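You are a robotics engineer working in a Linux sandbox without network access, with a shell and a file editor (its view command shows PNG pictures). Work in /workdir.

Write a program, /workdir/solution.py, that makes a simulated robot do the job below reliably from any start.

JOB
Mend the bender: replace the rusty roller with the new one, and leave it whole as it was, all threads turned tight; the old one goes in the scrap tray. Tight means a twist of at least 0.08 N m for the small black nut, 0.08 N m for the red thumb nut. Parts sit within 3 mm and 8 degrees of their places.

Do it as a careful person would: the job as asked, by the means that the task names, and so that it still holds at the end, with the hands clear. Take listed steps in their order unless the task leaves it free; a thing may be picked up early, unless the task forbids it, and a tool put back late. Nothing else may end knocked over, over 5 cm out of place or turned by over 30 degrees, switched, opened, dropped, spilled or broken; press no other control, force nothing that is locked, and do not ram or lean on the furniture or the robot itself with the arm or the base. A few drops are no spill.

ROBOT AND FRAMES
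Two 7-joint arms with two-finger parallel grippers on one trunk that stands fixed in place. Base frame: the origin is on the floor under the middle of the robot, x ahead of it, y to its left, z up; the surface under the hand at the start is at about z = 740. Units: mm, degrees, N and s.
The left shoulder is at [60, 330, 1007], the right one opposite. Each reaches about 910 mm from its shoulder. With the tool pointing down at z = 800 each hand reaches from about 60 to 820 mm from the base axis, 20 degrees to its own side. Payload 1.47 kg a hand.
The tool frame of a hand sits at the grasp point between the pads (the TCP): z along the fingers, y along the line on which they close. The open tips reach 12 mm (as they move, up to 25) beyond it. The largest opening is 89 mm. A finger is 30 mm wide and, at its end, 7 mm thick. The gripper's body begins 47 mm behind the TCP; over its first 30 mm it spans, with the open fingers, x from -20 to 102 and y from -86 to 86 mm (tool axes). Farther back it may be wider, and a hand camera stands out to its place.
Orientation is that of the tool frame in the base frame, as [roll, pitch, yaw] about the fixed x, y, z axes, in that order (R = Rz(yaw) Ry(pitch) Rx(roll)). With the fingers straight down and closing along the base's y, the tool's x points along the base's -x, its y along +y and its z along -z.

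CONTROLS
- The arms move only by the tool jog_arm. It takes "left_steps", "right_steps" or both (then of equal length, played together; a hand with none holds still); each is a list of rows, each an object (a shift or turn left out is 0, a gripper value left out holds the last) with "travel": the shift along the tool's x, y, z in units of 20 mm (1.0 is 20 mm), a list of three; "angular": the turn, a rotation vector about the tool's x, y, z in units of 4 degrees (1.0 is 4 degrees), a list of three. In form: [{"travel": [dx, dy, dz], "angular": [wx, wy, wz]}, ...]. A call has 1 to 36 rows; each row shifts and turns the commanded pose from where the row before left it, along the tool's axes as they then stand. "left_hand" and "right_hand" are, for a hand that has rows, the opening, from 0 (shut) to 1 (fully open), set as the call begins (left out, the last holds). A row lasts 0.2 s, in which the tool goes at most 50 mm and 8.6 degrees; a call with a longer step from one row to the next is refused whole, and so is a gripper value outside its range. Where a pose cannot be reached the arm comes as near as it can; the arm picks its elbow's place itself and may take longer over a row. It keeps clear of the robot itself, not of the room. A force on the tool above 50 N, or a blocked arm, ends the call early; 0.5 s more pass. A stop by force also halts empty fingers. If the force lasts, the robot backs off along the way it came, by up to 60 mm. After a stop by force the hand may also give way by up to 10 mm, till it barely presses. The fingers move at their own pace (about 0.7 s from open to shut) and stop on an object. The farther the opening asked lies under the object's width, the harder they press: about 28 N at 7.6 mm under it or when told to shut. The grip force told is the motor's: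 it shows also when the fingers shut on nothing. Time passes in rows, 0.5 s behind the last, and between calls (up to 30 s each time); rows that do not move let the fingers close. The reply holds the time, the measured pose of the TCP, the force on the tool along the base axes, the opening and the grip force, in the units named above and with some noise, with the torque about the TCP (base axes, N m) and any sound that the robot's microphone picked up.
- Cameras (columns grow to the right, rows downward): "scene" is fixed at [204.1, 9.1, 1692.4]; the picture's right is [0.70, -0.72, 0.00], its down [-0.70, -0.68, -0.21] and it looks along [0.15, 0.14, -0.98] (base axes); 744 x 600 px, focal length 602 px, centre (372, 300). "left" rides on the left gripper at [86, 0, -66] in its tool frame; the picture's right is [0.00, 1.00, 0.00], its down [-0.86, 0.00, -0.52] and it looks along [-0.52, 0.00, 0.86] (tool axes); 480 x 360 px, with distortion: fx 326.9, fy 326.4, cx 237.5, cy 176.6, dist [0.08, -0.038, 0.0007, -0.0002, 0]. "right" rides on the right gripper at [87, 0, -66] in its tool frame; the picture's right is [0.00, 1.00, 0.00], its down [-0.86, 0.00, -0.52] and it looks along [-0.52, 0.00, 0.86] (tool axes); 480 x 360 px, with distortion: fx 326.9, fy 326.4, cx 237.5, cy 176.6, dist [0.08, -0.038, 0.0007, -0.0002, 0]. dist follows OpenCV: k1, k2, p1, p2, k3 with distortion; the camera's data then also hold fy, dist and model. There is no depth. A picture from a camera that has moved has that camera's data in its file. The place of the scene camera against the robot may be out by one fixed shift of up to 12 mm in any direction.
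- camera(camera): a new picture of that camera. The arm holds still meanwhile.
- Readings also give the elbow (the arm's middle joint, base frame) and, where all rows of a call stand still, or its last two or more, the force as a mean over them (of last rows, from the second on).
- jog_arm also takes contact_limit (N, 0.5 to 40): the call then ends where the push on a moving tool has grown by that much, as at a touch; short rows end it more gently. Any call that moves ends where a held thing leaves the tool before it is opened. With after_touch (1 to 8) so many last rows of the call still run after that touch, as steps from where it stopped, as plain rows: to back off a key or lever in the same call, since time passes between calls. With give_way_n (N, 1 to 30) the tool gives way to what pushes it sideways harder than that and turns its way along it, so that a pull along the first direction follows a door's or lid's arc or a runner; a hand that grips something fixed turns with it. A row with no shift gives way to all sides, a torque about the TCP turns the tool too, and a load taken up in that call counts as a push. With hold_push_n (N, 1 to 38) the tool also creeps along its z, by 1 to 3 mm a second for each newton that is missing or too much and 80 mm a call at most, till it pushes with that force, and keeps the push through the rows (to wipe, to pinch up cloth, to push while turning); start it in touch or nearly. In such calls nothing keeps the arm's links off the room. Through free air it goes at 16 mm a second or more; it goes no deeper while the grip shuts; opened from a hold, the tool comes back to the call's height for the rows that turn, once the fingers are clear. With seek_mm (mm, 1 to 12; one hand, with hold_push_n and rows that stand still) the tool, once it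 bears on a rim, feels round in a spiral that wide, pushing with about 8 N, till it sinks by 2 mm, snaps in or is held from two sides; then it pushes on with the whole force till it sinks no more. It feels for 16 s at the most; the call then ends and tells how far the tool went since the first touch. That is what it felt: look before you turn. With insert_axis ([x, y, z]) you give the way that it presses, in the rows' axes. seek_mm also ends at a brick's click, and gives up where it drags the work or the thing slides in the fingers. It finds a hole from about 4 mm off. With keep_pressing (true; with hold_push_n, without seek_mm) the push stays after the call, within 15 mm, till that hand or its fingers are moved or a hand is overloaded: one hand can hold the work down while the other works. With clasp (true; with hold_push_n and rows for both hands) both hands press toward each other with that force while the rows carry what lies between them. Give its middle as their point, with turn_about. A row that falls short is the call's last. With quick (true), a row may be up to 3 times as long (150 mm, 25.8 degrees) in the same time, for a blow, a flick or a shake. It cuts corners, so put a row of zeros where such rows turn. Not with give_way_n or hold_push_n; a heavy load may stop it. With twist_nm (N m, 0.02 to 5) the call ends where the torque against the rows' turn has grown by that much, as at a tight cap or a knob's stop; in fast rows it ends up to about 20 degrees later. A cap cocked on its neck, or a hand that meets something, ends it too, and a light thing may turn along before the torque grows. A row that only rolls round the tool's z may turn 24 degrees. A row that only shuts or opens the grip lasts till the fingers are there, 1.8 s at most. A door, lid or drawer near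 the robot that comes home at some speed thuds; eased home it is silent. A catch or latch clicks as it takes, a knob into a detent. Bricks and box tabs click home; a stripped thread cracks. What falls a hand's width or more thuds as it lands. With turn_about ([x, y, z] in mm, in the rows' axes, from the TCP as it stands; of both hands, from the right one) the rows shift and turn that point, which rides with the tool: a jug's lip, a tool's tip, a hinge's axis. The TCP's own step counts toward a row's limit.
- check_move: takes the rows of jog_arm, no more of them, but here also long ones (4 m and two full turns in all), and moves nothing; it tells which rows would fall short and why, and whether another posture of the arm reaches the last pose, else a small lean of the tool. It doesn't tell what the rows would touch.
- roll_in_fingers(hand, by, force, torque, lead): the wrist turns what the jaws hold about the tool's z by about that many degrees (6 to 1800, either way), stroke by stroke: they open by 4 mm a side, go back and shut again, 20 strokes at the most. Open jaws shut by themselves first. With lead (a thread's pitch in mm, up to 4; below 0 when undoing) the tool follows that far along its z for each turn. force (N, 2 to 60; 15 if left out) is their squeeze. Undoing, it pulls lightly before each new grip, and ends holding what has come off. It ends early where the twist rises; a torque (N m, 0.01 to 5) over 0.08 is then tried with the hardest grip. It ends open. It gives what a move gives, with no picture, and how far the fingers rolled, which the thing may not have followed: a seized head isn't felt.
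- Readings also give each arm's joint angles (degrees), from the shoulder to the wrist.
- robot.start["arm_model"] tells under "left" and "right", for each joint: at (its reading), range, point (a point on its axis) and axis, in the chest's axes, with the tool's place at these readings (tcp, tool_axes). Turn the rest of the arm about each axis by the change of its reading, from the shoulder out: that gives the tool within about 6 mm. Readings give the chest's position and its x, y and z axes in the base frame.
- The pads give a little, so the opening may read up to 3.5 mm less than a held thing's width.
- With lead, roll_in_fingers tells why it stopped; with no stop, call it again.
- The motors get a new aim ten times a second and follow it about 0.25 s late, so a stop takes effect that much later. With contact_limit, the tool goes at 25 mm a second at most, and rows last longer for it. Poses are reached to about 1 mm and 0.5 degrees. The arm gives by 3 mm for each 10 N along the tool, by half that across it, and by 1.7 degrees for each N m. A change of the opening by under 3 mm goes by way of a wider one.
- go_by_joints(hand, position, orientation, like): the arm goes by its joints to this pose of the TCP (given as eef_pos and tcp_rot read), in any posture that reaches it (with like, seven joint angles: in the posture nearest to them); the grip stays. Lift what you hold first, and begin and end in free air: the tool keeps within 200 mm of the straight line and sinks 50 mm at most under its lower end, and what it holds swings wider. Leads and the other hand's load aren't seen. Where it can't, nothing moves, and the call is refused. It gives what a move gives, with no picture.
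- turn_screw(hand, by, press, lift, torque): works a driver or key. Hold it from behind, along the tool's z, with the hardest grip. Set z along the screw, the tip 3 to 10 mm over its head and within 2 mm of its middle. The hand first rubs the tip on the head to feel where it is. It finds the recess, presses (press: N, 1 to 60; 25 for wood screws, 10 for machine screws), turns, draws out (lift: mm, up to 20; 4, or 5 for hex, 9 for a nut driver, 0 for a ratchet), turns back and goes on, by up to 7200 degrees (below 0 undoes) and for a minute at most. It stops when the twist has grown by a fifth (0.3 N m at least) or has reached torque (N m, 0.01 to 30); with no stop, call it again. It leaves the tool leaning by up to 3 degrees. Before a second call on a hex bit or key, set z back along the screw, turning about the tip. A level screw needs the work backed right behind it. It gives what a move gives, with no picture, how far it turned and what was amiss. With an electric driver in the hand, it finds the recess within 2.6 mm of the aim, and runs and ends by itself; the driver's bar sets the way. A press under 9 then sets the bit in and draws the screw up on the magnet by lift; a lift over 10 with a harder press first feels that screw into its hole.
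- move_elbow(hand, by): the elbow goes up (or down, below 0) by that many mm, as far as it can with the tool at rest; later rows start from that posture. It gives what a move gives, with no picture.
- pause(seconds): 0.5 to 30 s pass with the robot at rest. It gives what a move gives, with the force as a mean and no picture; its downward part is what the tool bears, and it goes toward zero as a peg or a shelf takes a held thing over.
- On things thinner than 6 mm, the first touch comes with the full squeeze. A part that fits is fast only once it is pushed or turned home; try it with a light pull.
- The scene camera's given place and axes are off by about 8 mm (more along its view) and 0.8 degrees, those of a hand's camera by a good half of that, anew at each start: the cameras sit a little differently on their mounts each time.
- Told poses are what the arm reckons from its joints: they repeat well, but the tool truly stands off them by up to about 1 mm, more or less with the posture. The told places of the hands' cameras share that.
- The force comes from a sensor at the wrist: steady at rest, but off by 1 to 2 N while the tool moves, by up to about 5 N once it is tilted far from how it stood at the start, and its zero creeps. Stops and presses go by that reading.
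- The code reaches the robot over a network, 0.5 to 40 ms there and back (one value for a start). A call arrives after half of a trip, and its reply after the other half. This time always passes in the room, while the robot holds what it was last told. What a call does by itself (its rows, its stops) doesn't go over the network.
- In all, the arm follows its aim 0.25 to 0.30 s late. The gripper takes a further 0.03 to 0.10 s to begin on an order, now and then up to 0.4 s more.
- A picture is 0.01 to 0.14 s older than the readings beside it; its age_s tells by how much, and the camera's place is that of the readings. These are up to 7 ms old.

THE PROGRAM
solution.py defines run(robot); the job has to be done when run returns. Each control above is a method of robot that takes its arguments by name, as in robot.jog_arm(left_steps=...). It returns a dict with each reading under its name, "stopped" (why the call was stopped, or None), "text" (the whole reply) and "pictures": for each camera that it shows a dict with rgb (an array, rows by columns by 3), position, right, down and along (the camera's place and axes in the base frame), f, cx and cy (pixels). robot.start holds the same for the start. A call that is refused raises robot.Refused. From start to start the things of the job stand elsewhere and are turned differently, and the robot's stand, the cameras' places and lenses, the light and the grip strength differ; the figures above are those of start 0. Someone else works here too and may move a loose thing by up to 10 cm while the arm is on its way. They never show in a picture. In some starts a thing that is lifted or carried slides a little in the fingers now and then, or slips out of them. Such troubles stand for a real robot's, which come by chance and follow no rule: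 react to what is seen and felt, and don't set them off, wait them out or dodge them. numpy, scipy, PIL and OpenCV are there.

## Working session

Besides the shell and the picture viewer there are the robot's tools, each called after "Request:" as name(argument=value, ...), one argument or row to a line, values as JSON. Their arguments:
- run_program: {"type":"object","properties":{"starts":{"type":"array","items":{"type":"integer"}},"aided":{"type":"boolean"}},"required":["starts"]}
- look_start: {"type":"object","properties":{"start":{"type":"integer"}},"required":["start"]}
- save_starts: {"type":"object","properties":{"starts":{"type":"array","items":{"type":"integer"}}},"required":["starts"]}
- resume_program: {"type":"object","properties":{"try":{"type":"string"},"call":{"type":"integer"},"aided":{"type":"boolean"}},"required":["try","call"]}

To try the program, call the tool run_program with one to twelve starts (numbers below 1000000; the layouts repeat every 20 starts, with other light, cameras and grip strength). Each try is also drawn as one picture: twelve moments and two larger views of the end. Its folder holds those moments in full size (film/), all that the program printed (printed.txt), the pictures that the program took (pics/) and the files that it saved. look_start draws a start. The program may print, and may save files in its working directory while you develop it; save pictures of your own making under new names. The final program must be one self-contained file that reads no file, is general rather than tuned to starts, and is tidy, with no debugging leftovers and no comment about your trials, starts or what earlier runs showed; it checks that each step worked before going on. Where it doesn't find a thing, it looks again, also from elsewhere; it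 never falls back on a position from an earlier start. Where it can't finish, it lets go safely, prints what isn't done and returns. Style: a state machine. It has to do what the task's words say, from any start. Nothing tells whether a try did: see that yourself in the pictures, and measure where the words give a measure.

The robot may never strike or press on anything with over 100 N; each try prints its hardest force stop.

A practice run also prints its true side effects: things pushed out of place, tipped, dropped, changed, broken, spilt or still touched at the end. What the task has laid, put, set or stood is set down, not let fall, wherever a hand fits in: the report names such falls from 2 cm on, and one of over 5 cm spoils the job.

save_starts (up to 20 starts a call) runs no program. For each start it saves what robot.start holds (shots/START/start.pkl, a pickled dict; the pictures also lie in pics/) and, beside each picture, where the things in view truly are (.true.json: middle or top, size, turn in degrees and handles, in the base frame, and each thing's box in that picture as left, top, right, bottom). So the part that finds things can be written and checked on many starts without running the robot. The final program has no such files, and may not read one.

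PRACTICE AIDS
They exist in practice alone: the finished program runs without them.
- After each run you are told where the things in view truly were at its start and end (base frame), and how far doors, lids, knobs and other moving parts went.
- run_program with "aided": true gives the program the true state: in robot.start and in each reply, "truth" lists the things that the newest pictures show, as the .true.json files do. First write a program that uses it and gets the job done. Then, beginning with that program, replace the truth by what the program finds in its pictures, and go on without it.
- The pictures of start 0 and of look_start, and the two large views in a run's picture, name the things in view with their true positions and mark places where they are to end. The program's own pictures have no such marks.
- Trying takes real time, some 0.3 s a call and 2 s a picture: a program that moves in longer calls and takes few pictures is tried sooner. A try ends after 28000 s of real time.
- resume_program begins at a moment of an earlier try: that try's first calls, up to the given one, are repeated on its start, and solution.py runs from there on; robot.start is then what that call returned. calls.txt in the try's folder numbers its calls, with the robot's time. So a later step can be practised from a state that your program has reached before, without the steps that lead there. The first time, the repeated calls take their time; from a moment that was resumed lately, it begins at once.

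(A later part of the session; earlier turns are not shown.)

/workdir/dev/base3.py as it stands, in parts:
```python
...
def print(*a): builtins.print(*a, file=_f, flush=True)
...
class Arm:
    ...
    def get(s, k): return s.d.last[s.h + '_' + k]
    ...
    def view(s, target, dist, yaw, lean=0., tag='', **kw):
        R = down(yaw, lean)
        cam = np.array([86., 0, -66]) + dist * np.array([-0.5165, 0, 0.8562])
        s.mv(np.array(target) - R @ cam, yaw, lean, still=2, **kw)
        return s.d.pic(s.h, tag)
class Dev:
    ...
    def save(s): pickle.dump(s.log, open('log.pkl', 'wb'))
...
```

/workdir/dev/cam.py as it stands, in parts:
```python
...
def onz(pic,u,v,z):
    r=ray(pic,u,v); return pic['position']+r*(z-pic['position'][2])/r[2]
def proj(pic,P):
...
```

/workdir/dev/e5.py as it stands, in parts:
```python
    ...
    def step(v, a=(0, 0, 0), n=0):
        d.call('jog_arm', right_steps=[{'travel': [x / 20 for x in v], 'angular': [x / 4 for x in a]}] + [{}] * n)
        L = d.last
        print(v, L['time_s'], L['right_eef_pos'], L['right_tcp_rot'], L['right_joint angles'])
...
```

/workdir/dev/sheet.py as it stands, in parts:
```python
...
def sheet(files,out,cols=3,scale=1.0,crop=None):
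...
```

```bash
cd /workdir; for s in 0 1 3 4 6 13; do echo == $s; sed -n '2,5p' runs/014_start$s/out.txt | sed 's/ F .* J / J /' | cut -c1-220; done; echo; grep -h -E "leant|reach|stopped|blocked" runs/014*/out.txt | sed 's/ F .* J / J /' | cut -c1-300; echo; sed -n '14,60p' runs/014_start3/out.txt | sed 's/ M .* op / op /' | cut -c1-200
```

```text
== 0
l elbow t 1.1 [403.0, 227.1, 1043.2] [180.0, 0.0, 179.9] J [36.9, -24.8, -16.5, 127.3, -7.0, 76.7, -156.7] E [6.8, 388.0, 1294.0]  
l mv  [ 423.1  227.1 1133.4] -0 -15 t 2.3 [422.8, 226.9, 1133.2] [-179.9, 14.8, -180.0] J [36.0, -31.0, -12.3, 121.7, -12.8, 75.4, -153.6] E [-19.8, 401.9, 1285.0]  
l mv  [ 520.  280. 1450.] -0 -80 t 4.7 [519.9, 280.2, 1450.5] [179.8, 80.1, 179.7] J [26.6, -33.9, -12.3, 110.3, -40.4, 27.0, -147.0] E [-42.9, 394.0, 1278.9]  
l elbow t 5.5 [519.8, 280.0, 1449.6] [179.8, 80.0, 179.7] J [26.6, -33.9, -12.3, 110.4, -40.4, 27.0, -147.0] E [-42.9, 394.0, 1278.9]  
== 1
l elbow t 1.8 [503.2, 336.4, 1016.6] [-180.0, -0.1, -179.9] J [123.8, 11.0, -128.6, 115.8, 9.0, 71.3, 171.8] E [81.0, 288.0, 1301.1]  
l mv  [ 523.   330.  1106.8] -0 -15 t 3.0 [523.1, 330.4, 1107.2] [179.9, 15.2, 179.9] J [127.1, 22.2, -136.6, 113.6, 18.8, 68.3, 165.4] E [43.1, 247.9, 1292.9]  
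l mv  [ 520.  280. 1450.] -0 -80 t 5.4 [520.1, 280.2, 1450.1] [-179.8, 79.9, -179.7] J [134.3, 42.4, -149.0, 109.0, 50.2, 31.6, 152.3] E [-35.9, 192.8, 1253.9]  
l elbow t 6.5 [520.2, 280.7, 1449.8] [-179.9, 80.0, -179.7] J [150.9, 37.4, -156.3, 111.3, 29.7, 24.1, 165.0] E [-52.1, 243.9, 1268.9]  
== 3
l elbow t 1.1 [409.0, 411.7, 1113.0] [179.8, 0.2, 179.9] J [-48.7, -26.1, 26.5, 114.9, 11.3, 88.6, 155.2] E [20.0, 249.1, 1291.0]  
l mv  [ 429.   330.  1202.9] -0 -15 t 2.2 [428.6, 330.5, 1202.7] [-179.9, 14.6, -179.8] J [-45.1, -34.0, 27.2, 108.0, 19.8, 88.7, 162.0] E [-11.0, 224.0, 1275.9]  
l mv  [ 520.  280. 1450.] -0 -80 t 4.5 [519.3, 280.3, 1450.6] [-179.6, 79.8, -179.7] J [-40.8, -40.8, 29.0, 109.6, 44.6, 29.4, 155.4] E [-42.0, 207.9, 1259.0]  
l elbow t 5.8 [519.9, 280.9, 1450.3] [-179.6, 79.9, -179.6] J [-20.4, -35.6, 18.5, 112.0, 18.6, 22.2, 172.4] E [-56.0, 269.1, 1274.1]  
== 4
l elbow t 1.8 [497.7, 360.4, 1054.2] [179.9, -0.1, 179.9] J [126.2, 11.7, -134.8, 111.1, 8.4, 77.4, 168.9] E [77.1, 289.1, 1301.0]  
l mv  [ 517.5  330.  1144.5] -0 -15 t 3.0 [516.6, 330.2, 1144.5] [180.0, 14.9, -179.9] J [127.7, 21.8, -138.7, 107.5, 17.7, 74.8, 166.3] E [43.0, 252.0, 1294.1]  
l mv  [ 520.  280. 1450.] -0 -80 t 5.3 [519.4, 280.2, 1449.8] [-178.5, 79.9, -178.4] J [135.1, 42.3, -149.3, 109.3, 49.6, 31.1, 152.8] E [-37.1, 195.0, 1254.0]  
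l elbow t 6.4 [519.4, 279.8, 1450.0] [-178.7, 80.0, -178.6] J [153.7, 36.9, -157.9, 111.7, 26.3, 23.3, 167.4] E [-54.1, 252.0, 1270.0]  
== 6
l elbow t 1.2 [360.6, 289.2, 1086.6] [-180.0, -0.1, 179.9] J [30.2, -35.5, -15.6, 127.5, -9.0, 87.1, -162.2] E [-44.0, 407.0, 1275.1]  
l mv  [ 380.6  289.2 1176.8] -0 -15 t 2.4 [380.9, 288.7, 1177.7] [-180.0, 15.0, 179.9] J [29.0, -39.5, -11.3, 119.5, -12.1, 85.2, -161.3] E [-62.9, 410.0, 1265.9]  
l mv  [ 520.  280. 1450.] -0 -80 t 5.1 [520.1, 280.4, 1449.9] [-179.7, 80.1, -179.8] J [22.1, -33.5, -9.6, 110.9, -35.9, 25.4, -149.7] E [-45.9, 383.0, 1280.1]  
l elbow t 6.0 [520.0, 279.9, 1450.3] [-179.7, 80.1, -179.8] J [22.1, -33.4, -9.6, 110.8, -35.9, 25.5, -149.7] E [-45.9, 383.0, 1280.1]  
== 13
l elbow t 0.8 [446.9, 439.9, 1076.5] [-180.0, 0.0, 180.0] J [-51.5, -17.6, 30.1, 114.2, 8.9, 81.2, 156.1] E [51.7, 278.2, 1300.1]  
l mv  [ 466.6  330.  1166.5] -0 -15 t 2.2 [467.0, 329.9, 1166.3] [-179.9, 14.9, -179.8] J [-45.5, -29.7, 31.6, 111.1, 19.3, 80.3, 163.8] E [5.1, 235.1, 1284.1]  
l mv  [ 520.  280. 1450.] -0 -80 t 4.7 [520.0, 279.4, 1450.3] [179.6, 79.9, 179.7] J [-39.3, -40.2, 28.6, 109.8, 42.7, 28.4, 156.6] E [-43.0, 212.8, 1260.0]  
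l elbow t 5.9 [520.6, 279.8, 1449.6] [179.7, 79.8, 179.8] J [-20.3, -35.5, 18.5, 112.1, 17.8, 22.1, 173.0] E [-56.2, 269.1, 1274.1]  

r mv  [392. -86. 785.] -41 0 t 62.5 [392.5, -86.2, 791.7] [-179.9, 0.0, 138.6] J [-7.7, 10.8, 42.9, 140.4, -13.8, 32.4, -92.2] E [155.8, -307.0, 1287.9] stopped in row 7 (right hand): the force on the tool changed by as much as was asked; the commanded pose now lies on the row's line, as far along a
l mv  [ 495.1  304.5 1105.8] -0 -15 t 3.1 [494.7, 299.0, 1099.5] [179.0, 14.3, 179.2] J [23.2, -20.4, -14.9, 119.0, -8.8, 66.9, -169.6] E [15.1, 364.0, 1299.1] stopped in row 3 (left hand): the arm was blocked (forearm on something outside); the commanded pose is now the measured one ['the left fore
l mv  [ 520.  280. 1450.] -0 -80 t 5.2 [501.4, 290.0, 1172.2] [179.8, 28.9, 179.4] J [18.6, -27.8, -8.9, 120.0, -10.1, 59.2, -168.0] E [-22.9, 366.9, 1290.1] stopped in row 4 (left hand): the arm was blocked (forearm on something outside); the commanded pose is now the measured one ['the left forear
r mv  [483. 112. 785.] -61 0 t 64.0 [483.3, 112.6, 792.3] [179.9, -0.2, 118.7] J [44.0, 38.9, 2.7, 91.5, -2.0, 49.4, -71.2] E [220.0, -172.1, 1202.0] stopped in row 7 (right hand): the force on the tool changed by as much as was asked; the commanded pose now lies on the row's line, as far along as t
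r mv  [298. 164. 785.] -32 0 t 66.3 [298.9, 164.0, 792.0] [179.9, 0.0, 147.9] J [16.7, 44.3, 55.2, 106.7, -45.2, 53.9, -54.8] E [263.9, -223.8, 1196.1] stopped in row 7 (right hand): the force on the tool changed by as much as was asked; the commanded pose now lies on the row's line, as far along as
l mv  [ 520.  280. 1450.] 0 -80 t 4.5 [520.1, 279.6, 1450.6] [178.8, 79.8, 178.9] J [13.6, -33.0, -4.2, 111.3, -26.6, 23.8, -156.0] E [-51.0, 361.3, 1280.9]  ['the left forearm leant on something, up to 25 N']
r mv  [ 717. -107.  785.] -70 0 t 62.0 [718.7, -106.7, 792.5] [179.8, 0.1, 109.7] J [2.8, 62.3, 31.8, 56.4, -30.3, 68.1, -78.7] E [339.2, -288.8, 1104.2] stopped in row 7 (right hand): the force on the tool changed by as much as was asked; the commanded pose now lies on the row's line, as far along 
r mv  [536. -17. 785.] -82 0 t 64.9 [535.6, -17.4, 791.7] [179.7, 0.0, 97.9] J [-0.9, 39.0, 39.7, 102.9, -32.0, 49.6, -44.1] E [276.0, -300.1, 1208.9] stopped in row 7 (right hand): the force on the tool changed by as much as was asked; the commanded pose now lies on the row's line, as far along as 
r mv  [353. -30. 900.] -90 0 t 52.0 [255.4, -103.0, 900.0] [179.8, -0.3, 143.0] J [-70.7, 52.0, 124.6, 152.7, -43.5, 69.7, -57.4] E [171.1, -516.0, 1211.0] stopped in row 1 (right hand): the held thing left the tool; the commanded pose is now the measured one 
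r mv  [409. -29. 785.] -2 0 t 68.4 [409.7, -27.6, 791.7] [-180.0, 0.1, 177.9] J [-17.7, 29.6, 59.3, 127.9, -38.8, 42.8, -109.4] E [233.9, -338.1, 1248.1] stopped in row 7 (right hand): the force on the tool changed by as much as was asked; the commanded pose now lies on the row's line, as far along 
r mv  [335. -51. 785.] -62 0 t 60.3 [334.5, -51.3, 791.5] [179.9, 0.3, 117.7] J [-25.2, 13.6, 68.5, 144.3, -24.2, 33.0, -54.3] E [160.0, -323.0, 1286.9] stopped in row 7 (right hand): the force on the tool changed by as much as was asked; the commanded pose now lies on the row's line, as far along a
r mv  [235. -62. 785.] -13 0 t 65.7 [235.0, -62.0, 792.0] [179.9, -0.4, 167.2] J [31.3, -8.2, 26.9, 159.1, 8.5, 28.5, -116.7] E [51.9, -307.1, 1304.0] stopped in row 6 (right hand): the force on the tool changed by as much as was asked; the commanded pose now lies on the row's line, as far along as 

r mv  [353.  152.8 920.9] -90 0 t 32.7 [353.2, 152.9, 921.0] [-179.9, -0.1, 90.0] F [-0.2, 0.4, 0.1] op 60.1 J [11.3, 33.5, 59.3, 96.9, -30.8, 67.5, -11.4] E [232.0, -250.0, 1235.8]  
r mv  [320.2 120.  920.9] 0 0 t 36.0 [320.2, 120.3, 920.6] [179.8, 0.1, -180.0] F [0.1, 0.3, 0.1] op 60.1 J [-5.8, 40.7, 81.1, 107.3, -43.0, 71.1, -90.7] E [261.1, -298.0, 1224.0]  
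r mv  [226.6 -85.6 890.9] -30 0 t 38.2 [226.1, -85.3, 891.0] [-179.9, 0.0, 149.8] F [-0.2, 0.1, 0.2] op 60.1 J [-65.5, 50.4, 124.6, 154.1, -43.3, 67.7, -58.1] E [185.1, -499.7, 1216.9]  
r mv  [ 255. -102.  870.] -37 0 t 39.3 [254.5, -101.9, 870.1] [-179.9, 0.1, 143.0] F [0.0, 0.4, 0.2] op 40.0 J [-69.1, 49.3, 119.6, 155.1, -47.0, 64.5, -56.0] E [176.2, -506.0, 1217.9]  
r mv  [ 255. -102.  840.] -37 0 t 40.5 [254.8, -102.0, 840.0] [-179.9, 0.1, 143.0] F [0.0, 0.3, 0.1] op 40.0 J [-67.6, 45.4, 114.0, 157.0, -50.3, 57.8, -55.4] E [178.0, -490.9, 1228.0]  
r mv  [ 255. -102.  840.] -37 0 t 41.3 [254.8, -101.9, 840.0] [-179.9, 0.1, 143.0] F [0.2, 0.2, 0.2] op 40.0 J [-67.6, 45.4, 114.0, 157.0, -50.3, 57.8, -55.4] E [178.0, -490.9, 1228.0]  
r mv  [ 255. -102.  792.] -37 0 t 43.8 [254.9, -101.8, 792.0] [-179.9, 0.1, 142.9] F [-0.1, 0.3, -0.1] op 40.0 J [-60.5, 38.2, 101.2, 158.6, -56.7, 46.7, -52.9] E [189.9, -455.0, 1243.0]  
r grip 0 t 44.9 [254.7, -101.9, 791.8] [-179.9, 0.1, 142.9] F [-0.5, 0.2, 0.3] op 14.1 J [-60.4, 38.2, 101.2, 158.6, -56.7, 46.7, -52.9] E [189.9, -455.0, 1244.1]  
   TRUTH new roller [255.0, -103.0, 772.0] 53.0 0 [754.0, 790.0]
r mv  [ 255. -102.  805.] -37 0 t 45.7 [254.6, -102.2, 805.4] [-179.9, 0.0, 142.9] F [0.2, 0.5, -1.3] op 14.1 J [-63.2, 40.6, 105.4, 158.5, -54.9, 50.0, -53.7] E [186.1, -468.0, 1239.0]  
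   TRUTH new roller [255.0, -103.0, 866.0] 53.0 0 [848.0, 885.0]
r mv  [ 255. -102.  900.] -37 0 t 46.8 [255.0, -102.4, 900.1] [-179.9, 0.1, 143.0] F [0.4, 0.3, -1.6] op 14.1 J [-70.6, 51.2, 125.0, 152.6, -43.0, 69.5, -57.4] E [170.1, -513.1, 1213.9]  
   TRUTH new roller [353.0, -30.0, 866.0] 0.0 0 [848.0, 884.0]
r mv  [353. -30. 900.] -90 0 t 49.1 [353.1, -29.9, 899.9] [-179.7, 0.0, 89.9] F [0.2, 0.3, -1.9] op 14.1 J [-53.5, 22.0, 102.8, 132.5, -25.9, 55.7, -24.3] E [159.9, -378.9, 1283.0]  
   TRUTH new roller [279.0, -81.0, 758.0] 40.0 0 [740.0, 776.0]
r mv  [ 255. -102.  900.] -37 0 t 51.3 [255.0, -102.5, 900.2] [179.8, -0.1, 143.1] F [0.1, 0.3, 0.0] op 0.0 J [-70.6, 51.7, 124.8, 152.7, -43.3, 69.6, -57.4] E [170.9, -514.9, 1211.9]  
r mv  [353. -30. 900.] -90 0 t 52.0 [255.4, -103.0, 900.0] [179.8, -0.3, 143.0] F [0.1, 0.6, 0.3] op 0.0 J [-70.7, 52.0, 124.6, 152.7, -43.5, 69.7, -57.4] E [171.1, -516.0, 1211.0] stopped in row 1 (r
wall 1798049677.29276 43.32199430465698
```

```bash
cd /workdir; cat > dev/data.py <<'E'
import pickle,glob,numpy as np
from PIL import Image, ImageDraw
def load(run): return pickle.load(open(f'{run}/log.pkl','rb'))
def pics(pattern,tag,nth=0):
    out=[]
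    for run in sorted(glob.glob(pattern)):
        L=[e for e in load(run) if e[0]==tag]
        if len(L)>nth:
            t,c,r,last=L[nth]; out.append((run,r['pictures'][c],r.get('truth',[]),last))
    return out
def grid(ims,cols,scale=1.,out='v/sheet.png',names=None):
    ims=[Image.fromarray(np.ascontiguousarray(i).astype(np.uint8)).convert('RGB') for i in ims]
    w,h=int(ims[0].size[0]*scale),int(ims[0].size[1]*scale)
    W=Image.new('RGB',(w*cols,h*((len(ims)+cols-1)//cols)))
    for i,im in enumerate(ims):
        im=im.resize((w,h),Image.LANCZOS)
        if names: ImageDraw.Draw(im).text((3,3),str(names[i]),fill=(0,255,255))
        W.paste(im,((i%cols)*w,(i//cols)*h))
    W.save(out)
E
python3 - <<'E'
import sys; sys.path.insert(0,'dev')
from data import *
ims=[];n=[]
for tag in ['survey1','b-90','new near','tray']:
    for run,p,t,l in pics('runs/014*',tag)[::2]:
        ims.append(p['rgb']); n.append(run[-7:]+' '+tag)
    while len(ims)%5: ims.append(ims[-1]*0); n.append('')
grid(ims,5,0.75,names=n)
E
```

```text
(no output)
```

View /workdir/v/sheet.png

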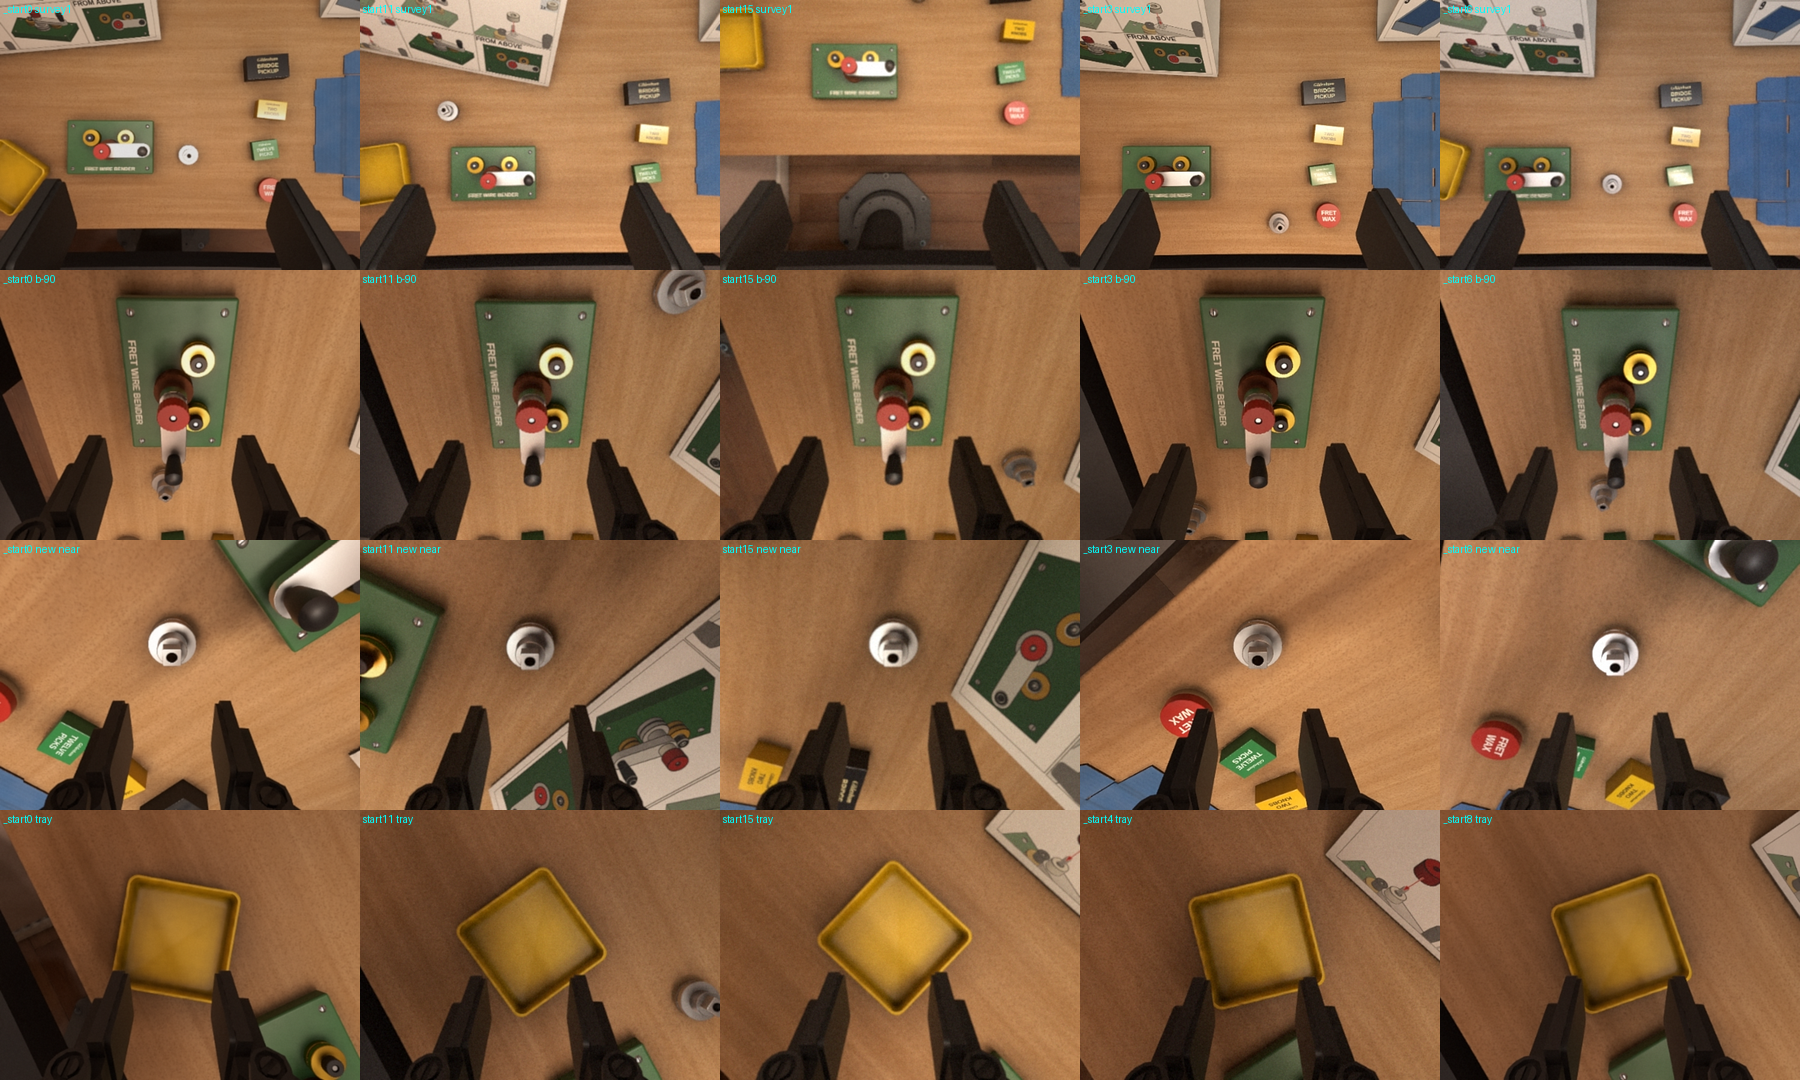

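```bash
cd /workdir; python3 - <<'E'
import sys; sys.path.insert(0,'dev')
from data import *
from scipy.spatial.transform import Rotation as Rot
for run in sorted(glob.glob('runs/014*')):
    o=[]
    for tag,c,r,last in load(run):
        T=[t for t in r.get('truth',[]) if t['name']=='new roller']
        if not T: continue
        T=T[0]
        if tag in('held','lifted','up','carry','down'):
            R=Rot.from_euler('xyz',last['right_tcp_rot'],degrees=True).as_matrix()
            d=R.T@(np.array(T['centre'])-last['right_eef_pos'])
            o.append('%.0f,%.0f,%.0f/%d'%(*d,T['tilt']))
        else: o.append(tag[:7]+':%d,%d'%tuple(T['centre'][:2])) if (not o or tag.startswith('new') or tag=='left') else None
    print(run[-7:],' '.join(o))
E
```

```text
_start0 survey1:392,-86 new:392,-86 new nea:392,-86 new nea:392,-86 -0,0,34/0 -0,1,33/0 0,0,33/0 0,0,34/0 -1,0,34/0 -0,0,34/0 0,1,34/0 0,0,33/0 -0,1,33/0 -0,1,34/0 left:393,-86
_start1 survey1:438,119 new:438,119 new nea:438,119 new nea:438,119 -10,69,33/0 -9,69,47/0 -10,69,143/0 314,108,143/0 -10,69,142/0 314,108,144/0 -9,69,142/0 315,109,143/0 -10,69,142/0 -10,69,27/0 left:462,185
start11 survey1:483,112 new:483,112 new nea:483,112 new nea:483,112 -1,-1,34/0 -1,0,35/0 0,-0,34/0 -0,-0,34/0 -1,0,34/0 -1,0,34/0 -1,-0,34/0 -0,-1,34/0 -1,-0,34/0 -1,0,34/0 left:484,112
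start13 survey1:298,164 new:298,164 new nea:298,164 new nea:298,164 0,1,34/0 0,0,34/0 1,0,34/0 1,-0,34/0 -0,0,34/0 0,-0,33/0 -0,0,34/0 0,-0,34/0 0,0,34/0 1,0,34/0 left:298,165
start15 survey1:717,-107 new:717,-107 new nea:717,-107 new nea:717,-107 1,-1,35/0 -1,-0,34/0 -0,-1,34/0 -0,-0,34/0 -0,-1,34/1 -0,-0,34/1 0,-0,35/0 0,-1,35/0 0,-1,35/0 0,-1,34/0 left:718,-107
_start2 survey1:536,-17 new:536,-17 new nea:536,-17 new nea:536,-17 -0,1,34/0 -0,0,34/0 0,1,33/1 0,-1,33/1 1,1,34/1 0,0,34/1 0,0,33/1 -0,0,33/1 0,0,34/1 -1,0,34/0 left:536,-17
_start3 survey1:255,-102 new:255,-102 new nea:255,-102 new nea:255,-102 -0,0,34/0 -1,-0,33/0 -0,-0,34/0 -0,0,34/0 -7,31,142/0 -6,31,142/0
_start4 survey1:409,-29 new:409,-29 new nea:409,-29 new nea:409,-29 0,0,34/0 -0,0,33/0 -0,1,33/0 1,-0,34/0 0,1,33/0 -1,-0,33/0 -1,-0,34/0 -0,-0,33/0 0,-0,34/0 -0,-0,34/0 left:410,-28
_start6 survey1:335,-51 new:335,-51 new nea:335,-51 new nea:335,-51 -1,0,34/0 -0,-0,33/0 -1,0,33/0 -1,-0,33/0 -1,-0,33/0 -0,-0,33/0 -0,1,33/0 -0,0,33/0 -0,0,33/0 -1,0,34/0 left:335,-52
_start8 survey1:251,5 new:251,5 new nea:251,5 new nea:235,-62 -0,0,34/0 -1,-0,34/1 -1,0,34/0 -1,-0,34/0 -1,0,34/1 -0,-0,34/0 -0,-0,34/0 -1,0,34/0 -0,-0,33/1 -0,-0,34/0 left:235,-62
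```

```bash
cd /workdir; python3 - <<'E'
import sys; sys.path.insert(0,'dev')
from data import *
import cv2
def crop(f,cx,cy,h=75):
    im=np.array(Image.open(f).convert('RGB')); im=cv2.copyMakeBorder(im,100,100,100,100,0)
    return cv2.resize(im[cy-h+100:cy+h+100,cx-h+100:cx+h+100],(450,450),interpolation=cv2.INTER_CUBIC)
R='runs/006_start0/pics/'
P=pics('runs/014*','new nearer')
ims=[crop('runs/003_start0/pics/019_right.png',265,165),crop('runs/003_start0/pics/009_right.png',230,140),crop('runs/003_start0/pics/005_right.png',228,172,55),crop(R+'146_right.png',237,165),
crop(R+'091_right.png',232,195,50),crop(R+'115_right.png',232,200,50),crop(R+'138_right.png',232,170),crop(R+'173_right.png',230,165)]
ims+=[cv2.resize(p[1]['rgb'][110:260,160:310],(450,450),interpolation=cv2.INTER_CUBIC) for p in P[:4]]
grid(ims,4)
E
```

```text
(no output)
```

View /workdir/v/sheet.png

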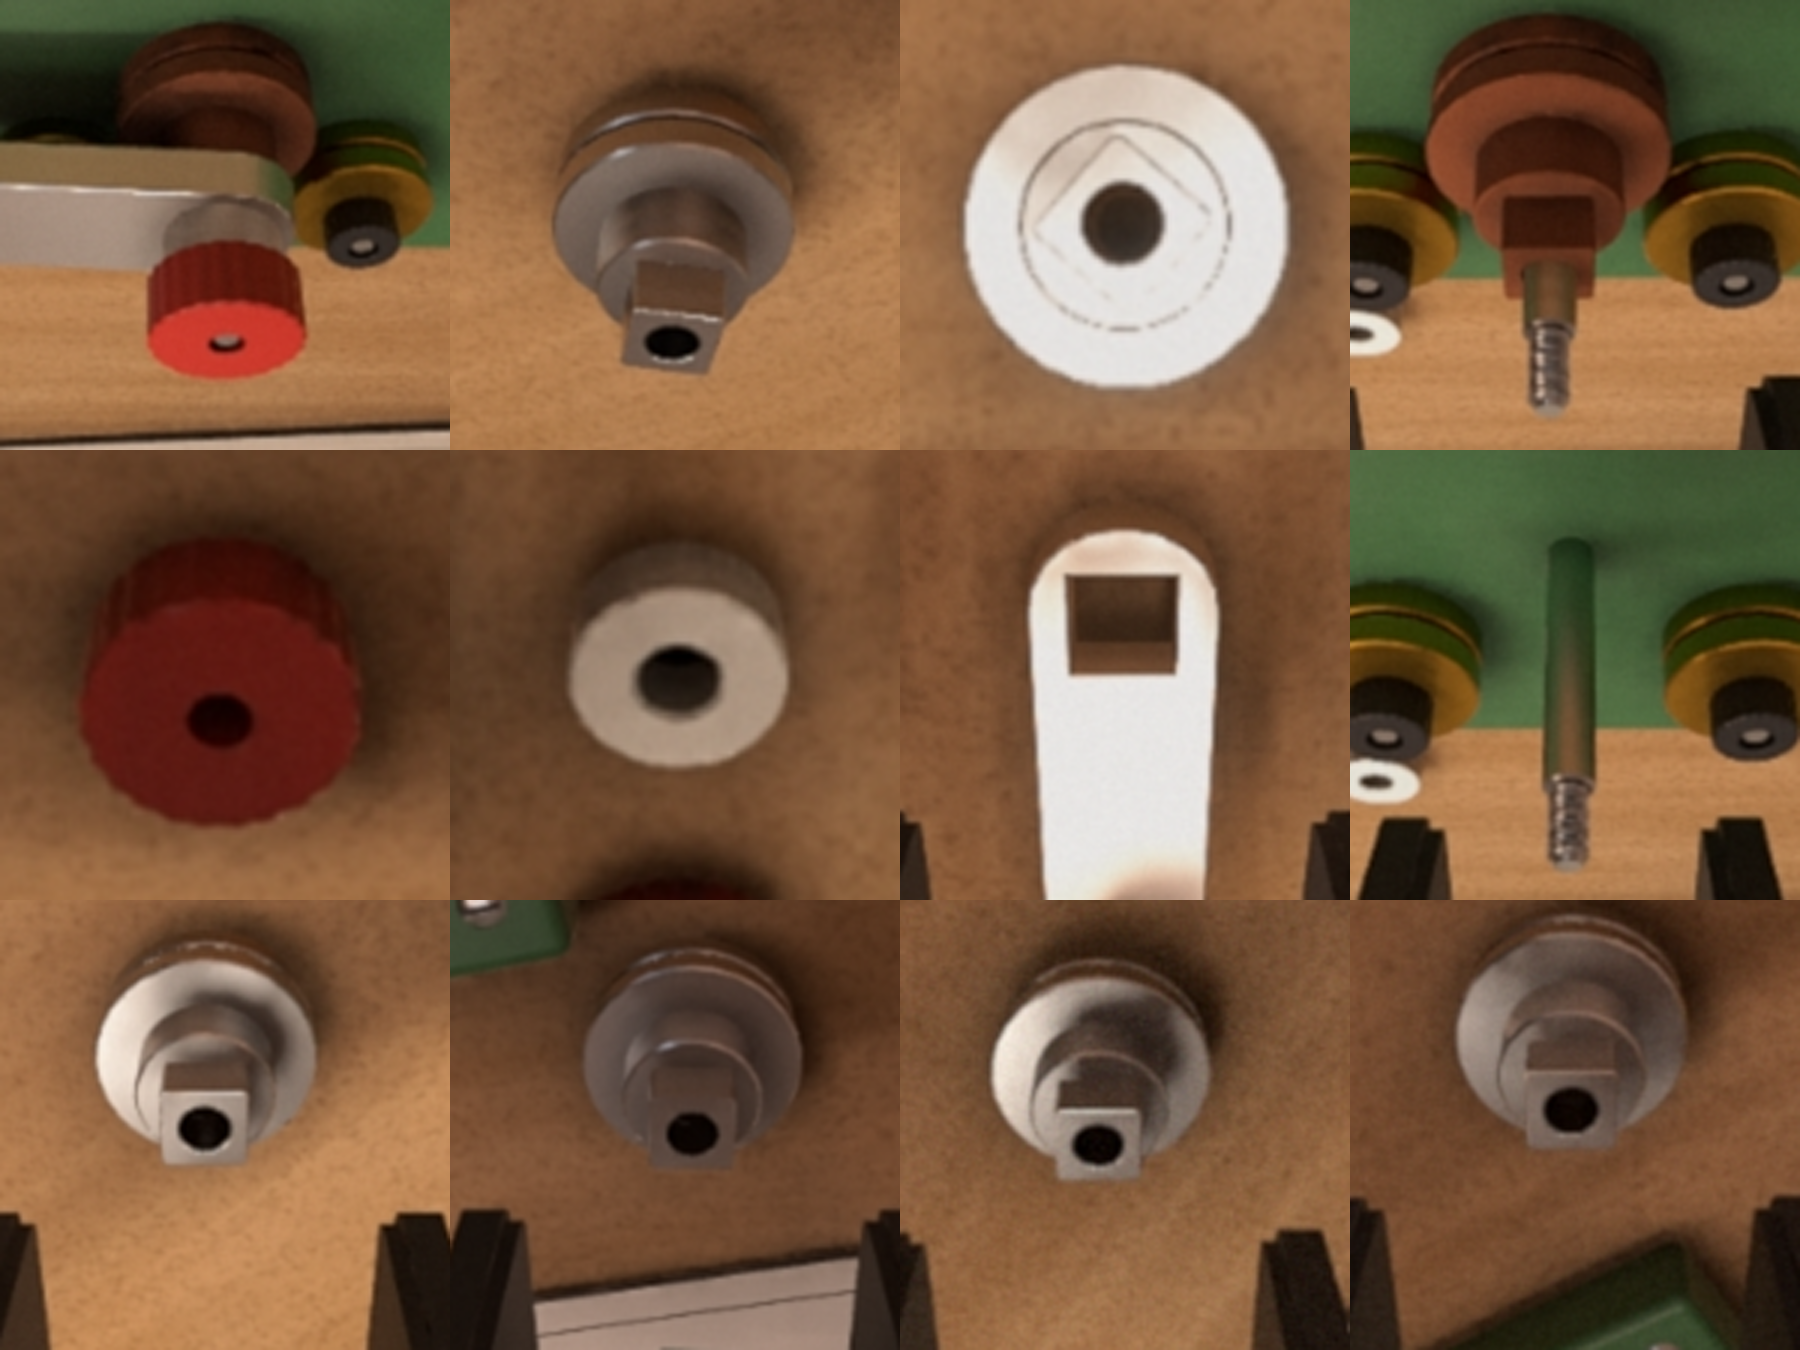

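```bash
mkdir -p /workdir/src; cd /workdir; cat > src/a_head.py <<'E'
"""Mend the fret wire bender: swap the rusty roller for the new one and build it up again.

The right arm does the work and its hand camera does the looking; the left arm is parked.
Lengths are in mm, angles in degrees, poses are 4 x 4 matrices in the base frame.
"""
import math
from dataclasses import dataclass, field

import cv2
import numpy as np
from scipy import ndimage
from scipy.optimize import least_squares
from scipy.spatial.transform import Rotation


# ---------------------------------------------------------------- geometry

def turn(axis, angle):
    return Rotation.from_euler(axis, angle, degrees=True).as_matrix()


def pose_of(place, rotation=np.eye(3)):
    pose = np.eye(4)
    pose[:3, :3], pose[:3, 3] = rotation, place
    return pose


def upright(x, y, z, yaw=0.0):
    return pose_of([x, y, z], turn('z', yaw))


def carry(pose, points):
    return np.asarray(points, float) @ pose[:3, :3].T + pose[:3, 3]


def nudged(pose, step):
    """The pose shifted by step[:3] and turned by step[3:] about its origin, in the outer axes."""
    rotation = Rotation.from_rotvec(step[3:], degrees=True).as_matrix()
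    return pose_of(pose[:3, 3] + step[:3], rotation @ pose[:3, :3])


def yaw_of(pose):
    return math.degrees(math.atan2(pose[1, 0], pose[0, 0]))


def tilt_of(pose):
    return math.degrees(math.acos(np.clip(pose[2, 2], -1, 1)))


def wrap(angle, period=360.0):
    return (angle + period / 2) % period - period / 2


def heading(angle):
    return np.array([math.cos(math.radians(angle)), math.sin(math.radians(angle)), 0.0])


def hand_axes(yaw, lean=0.0):
    """Fingers down; at yaw 0 the camera is on the robot's side, and lean tips them towards it."""
    return turn('z', yaw) @ np.diag([-1.0, 1.0, -1.0]) @ turn('y', lean)


def gap(a, b):
    """Level distance between two points."""
    return math.hypot(a[0] - b[0], a[1] - b[1])

E
cat > src/b_shapes.py <<'E'

# ---------------------------------------------------------------- shapes

class Block:
    """An upright prism with rounded corners; a hole only adds its rims to a shape's edges."""

    def __init__(self, half_x, half_y, corner, low, high, x=0.0, y=0.0, hole=False):
        self.core = np.array([half_x - corner, half_y - corner])
        self.middle, self.corner = np.array([x, y], float), corner
        self.low, self.high, self.hole = low, high, hole
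        spacing = float(np.clip((half_x + half_y) / 12, 1.0, 4.0))
        count = max(2, round(math.pi / 2 * corner / spacing))
        points, normals = [], []
        for side, sign in enumerate([(1, 1), (-1, 1), (-1, -1), (1, -1)]):
            outward, along = heading(90 * side)[:2], heading(90 * side + 90)[:2]
            half = self.core[(side + 1) % 2]
            for at in np.linspace(-half, half, round(2 * half / spacing) + 2)[1:-1]:
                points.append(outward * (self.core[side % 2] + corner) + along * at)
                normals.append(outward)
            for angle in 90 * (side + (np.arange(count) + 0.5) / count):
                points.append(self.core * sign + corner * heading(angle)[:2])
                normals.append(heading(angle)[:2])
        self.outline, self.normals = np.array(points) + self.middle, np.array(normals)
        self.levels = np.linspace(low, high, max(1, round((high - low) / spacing)) + 2)[1:-1]

    def distance(self, points):
        """Signed distance of points from the block's skin."""
        q = np.abs(points[..., :2] - self.middle) - self.core
        side = np.linalg.norm(np.maximum(q, 0), axis=-1) + np.minimum(q.max(-1), 0) - self.corner
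        return np.maximum(side, np.maximum(self.low - points[..., 2], points[..., 2] - self.high))

    def edges(self, eye):
        """Points on the rims and on the two contour lines seen from eye, with their tangents."""
        tangents = np.c_[-self.normals[:, 1], self.normals[:, 0], np.zeros(len(self.normals))]
        points = [np.c_[self.outline, np.full(len(self.outline), z)] for z in (self.low, self.high)]
        ways = [tangents, tangents]
        facing = ((eye[:2] - self.outline) * self.normals).sum(1)
        for i in np.flatnonzero(facing * np.roll(facing, -1) < 0) if not self.hole else []:
            j = (i + 1) % len(facing)
            share = facing[i] / (facing[i] - facing[j])
            at = self.outline[i] * (1 - share) + self.outline[j] * share
            points.append(np.c_[np.tile(at, (len(self.levels), 1)), self.levels])
            ways.append(np.tile([0.0, 0.0, 1.0], (len(self.levels), 1)))
        return np.vstack(points), np.vstack(ways)


def disc(radius, low, high, x=0.0, y=0.0, hole=False):
    return Block(radius, radius, radius, low, high, x, y, hole)

E
cat > src/c_view.py <<'E'

# ---------------------------------------------------------------- seeing

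SIGHT_STEPS = np.geomspace(0.8, 110.0, 26)


class View:
    """One picture of the hand camera. Its mount, a pose in the camera's axes, corrects the told place."""

    def __init__(self, picture, opening, mount):
        self.rgb = np.asarray(picture['rgb'], np.float32)
        self.smooth = cv2.GaussianBlur(np.sqrt(self.rgb + 4) * 16, (0, 0), 0.6)
        axes = np.c_[picture['right'], picture['down'], picture['along']]
        self.told = pose_of(picture['position'], Rotation.from_matrix(axes).as_matrix())
        self.focus = np.array([picture['f'], picture.get('fy', picture['f'])])
        self.centre = np.array([picture['cx'], picture['cy']])
        self.lens = np.array(picture.get('dist', np.zeros(5)), float)
        self.mount, self.opening = mount, opening

    @property
    def camera(self):
        return self.told @ self.mount

    def project(self, points, camera=None):
        camera = self.camera if camera is None else camera
        local = (points - camera[:3, 3]) @ camera[:3, :3]
        x, y = np.moveaxis(np.clip(local[..., :2] / np.maximum(local[..., 2:], 1), -1.2, 1.2), -1, 0)
        k1, k2, p1, p2, k3 = self.lens
        rr = x * x + y * y
        bulge = 1 + rr * (k1 + rr * (k2 + rr * k3))
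        u = x * bulge + 2 * p1 * x * y + p2 * (rr + 2 * x * x)
        v = y * bulge + 2 * p2 * x * y + p1 * (rr + 2 * y * y)
        return np.stack([u, v], -1) * self.focus + self.centre

    def sample(self, image, pixels):
        pixels = np.asarray(pixels, np.float32)
        return cv2.remap(image, pixels[..., 0], pixels[..., 1], cv2.INTER_LINEAR,
                         borderMode=cv2.BORDER_REPLICATE)

    def shows(self, pixels):
        height, width = self.rgb.shape[:2]
        u, v = pixels[..., 0], pixels[..., 1]
        return (u > 4) & (u < width - 5) & (v > 4) & (v < height - 5)


def hidden(points, eye, bodies):
    """Which points the bodies, pairs of blocks and pose, hide from the eye."""
    sight = eye - points
    sight /= np.linalg.norm(sight, axis=1, keepdims=True)
    trail = points[:, None] + sight[:, None] * SIGHT_STEPS[:, None]
    covered = np.zeros(len(points), bool)
    for blocks, pose in bodies:
        local = carry(np.linalg.inv(pose), trail)
        for block in blocks:
            if not block.hole:
                covered |= (block.distance(local) < -0.25).any(1)
    return covered


def outline_in(view, blocks, pose, others=()):
    """The edge points of a body that a view shows: in the body's axes, as pixels, and their normals."""
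    eye = view.camera[:3, 3]
    edges = [block.edges(carry(np.linalg.inv(pose), eye)) for block in blocks]
    local, ways = (np.vstack(part) for part in zip(*edges))
    points = carry(pose, local)
    pixels = view.project(points)
    along = view.project(carry(pose, local + 0.1 * ways)) - pixels
    keep = view.shows(pixels)
    keep[keep] = ~hidden(points[keep], eye, [(blocks, pose), *others])
    along = along[keep] / np.maximum(np.linalg.norm(along[keep], axis=1, keepdims=True), 1e-9)
    return local[keep], pixels[keep], along[:, ::-1] * [1, -1]


def edges_near(view, pixels, normals, reach):
    """Along each normal, the offset in pixels of the best edge within reach, and its strength."""
    offsets = np.arange(-reach - 1, reach + 1.01, 0.5)
    across = pixels[:, None] + normals[:, None] * offsets[:, None]
    sideways = (normals[:, ::-1] * [1, -1])[:, None]
    profile = sum(view.sample(view.smooth, across + side * sideways) for side in (-1.2, 0, 1.2)) / 3
    slope = np.linalg.norm(profile[:, 2:] - profile[:, :-2], axis=2)
    left, here, right = slope[:, :-2], slope[:, 1:-1], slope[:, 2:]
    offsets = offsets[2:-2]
    merit = np.sqrt(here) * ((here >= left) & (here > right)) / (1 + (offsets / reach) ** 2)
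    rows, best = np.arange(len(pixels)), merit.argmax(1)
    a, b, c = left[rows, best], here[rows, best], right[rows, best]
    offset = offsets[best] + np.clip(0.25 * (c - a) / np.maximum(2 * b - a - c, 1e-6), -0.5, 0.5)
    return offset, b * (merit[rows, best] > 0)

E
cat > dev/lib.py <<'E'
import glob,sys
sys.path.insert(0,'/workdir/dev')
from data import *
def src(*names):
    fs=sorted(glob.glob('/workdir/src/*.py'))
    return ''.join(open(f).read() for f in fs if not names or f.split('/')[-1][0] in names)
def draw(view,pix,box=None,scale=3,col=(0,255,255),size=None):
    import cv2
    im=view.rgb.astype(np.uint8)
    x0,y0,x1,y1=box if box is not None else (0,0,480,360)
    im=cv2.copyMakeBorder(im,200,200,200,200,0)[y0+200:y1+200,x0+200:x1+200]
    im=cv2.resize(im,None,fx=scale,fy=scale,interpolation=cv2.INTER_CUBIC)
    for u,v in pix:
        cv2.circle(im,(int(round(((u-x0+.5)*scale-.5)*8)),int(round(((v-y0+.5)*scale-.5)*8))),6,col,-1,cv2.LINE_AA,3)
    return im
E
python3 - <<'E'
import sys; sys.path.insert(0,'dev')
from lib import *
exec(src('a','b','c'))
B=[Block(50,80,3,0,20,5,0)]
for y in(-33,33): B+=[disc(15.5,20,34,23,y),disc(7.5,35,44,23,y),disc(3,44,44,23,y,True)]
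for x in(-34,44):
    for y in(-69,69): B+=[disc(3.5,20.5,20.5,x,y,True)]
B+=[disc(19.5,20,34),disc(11.5,34,46),Block(13,48,13,46,56,0,-35),disc(10.5,56.5,66.5),disc(13.5,67,80),disc(3,80,80,hole=True),disc(10,56,88,0,-70)]
ims=[]
for tag in['b-90','b0']:
    run,p,t,l=pics('runs/014_start0',tag)[0]
    v=View(p,60,np.eye(4))
    L,pix,n=outline_in(v,B,upright(403,70,740))
    ims.append(draw(v,pix,(90,10,390,310)))
grid(ims,2)
E
```

```text
(no output)
```

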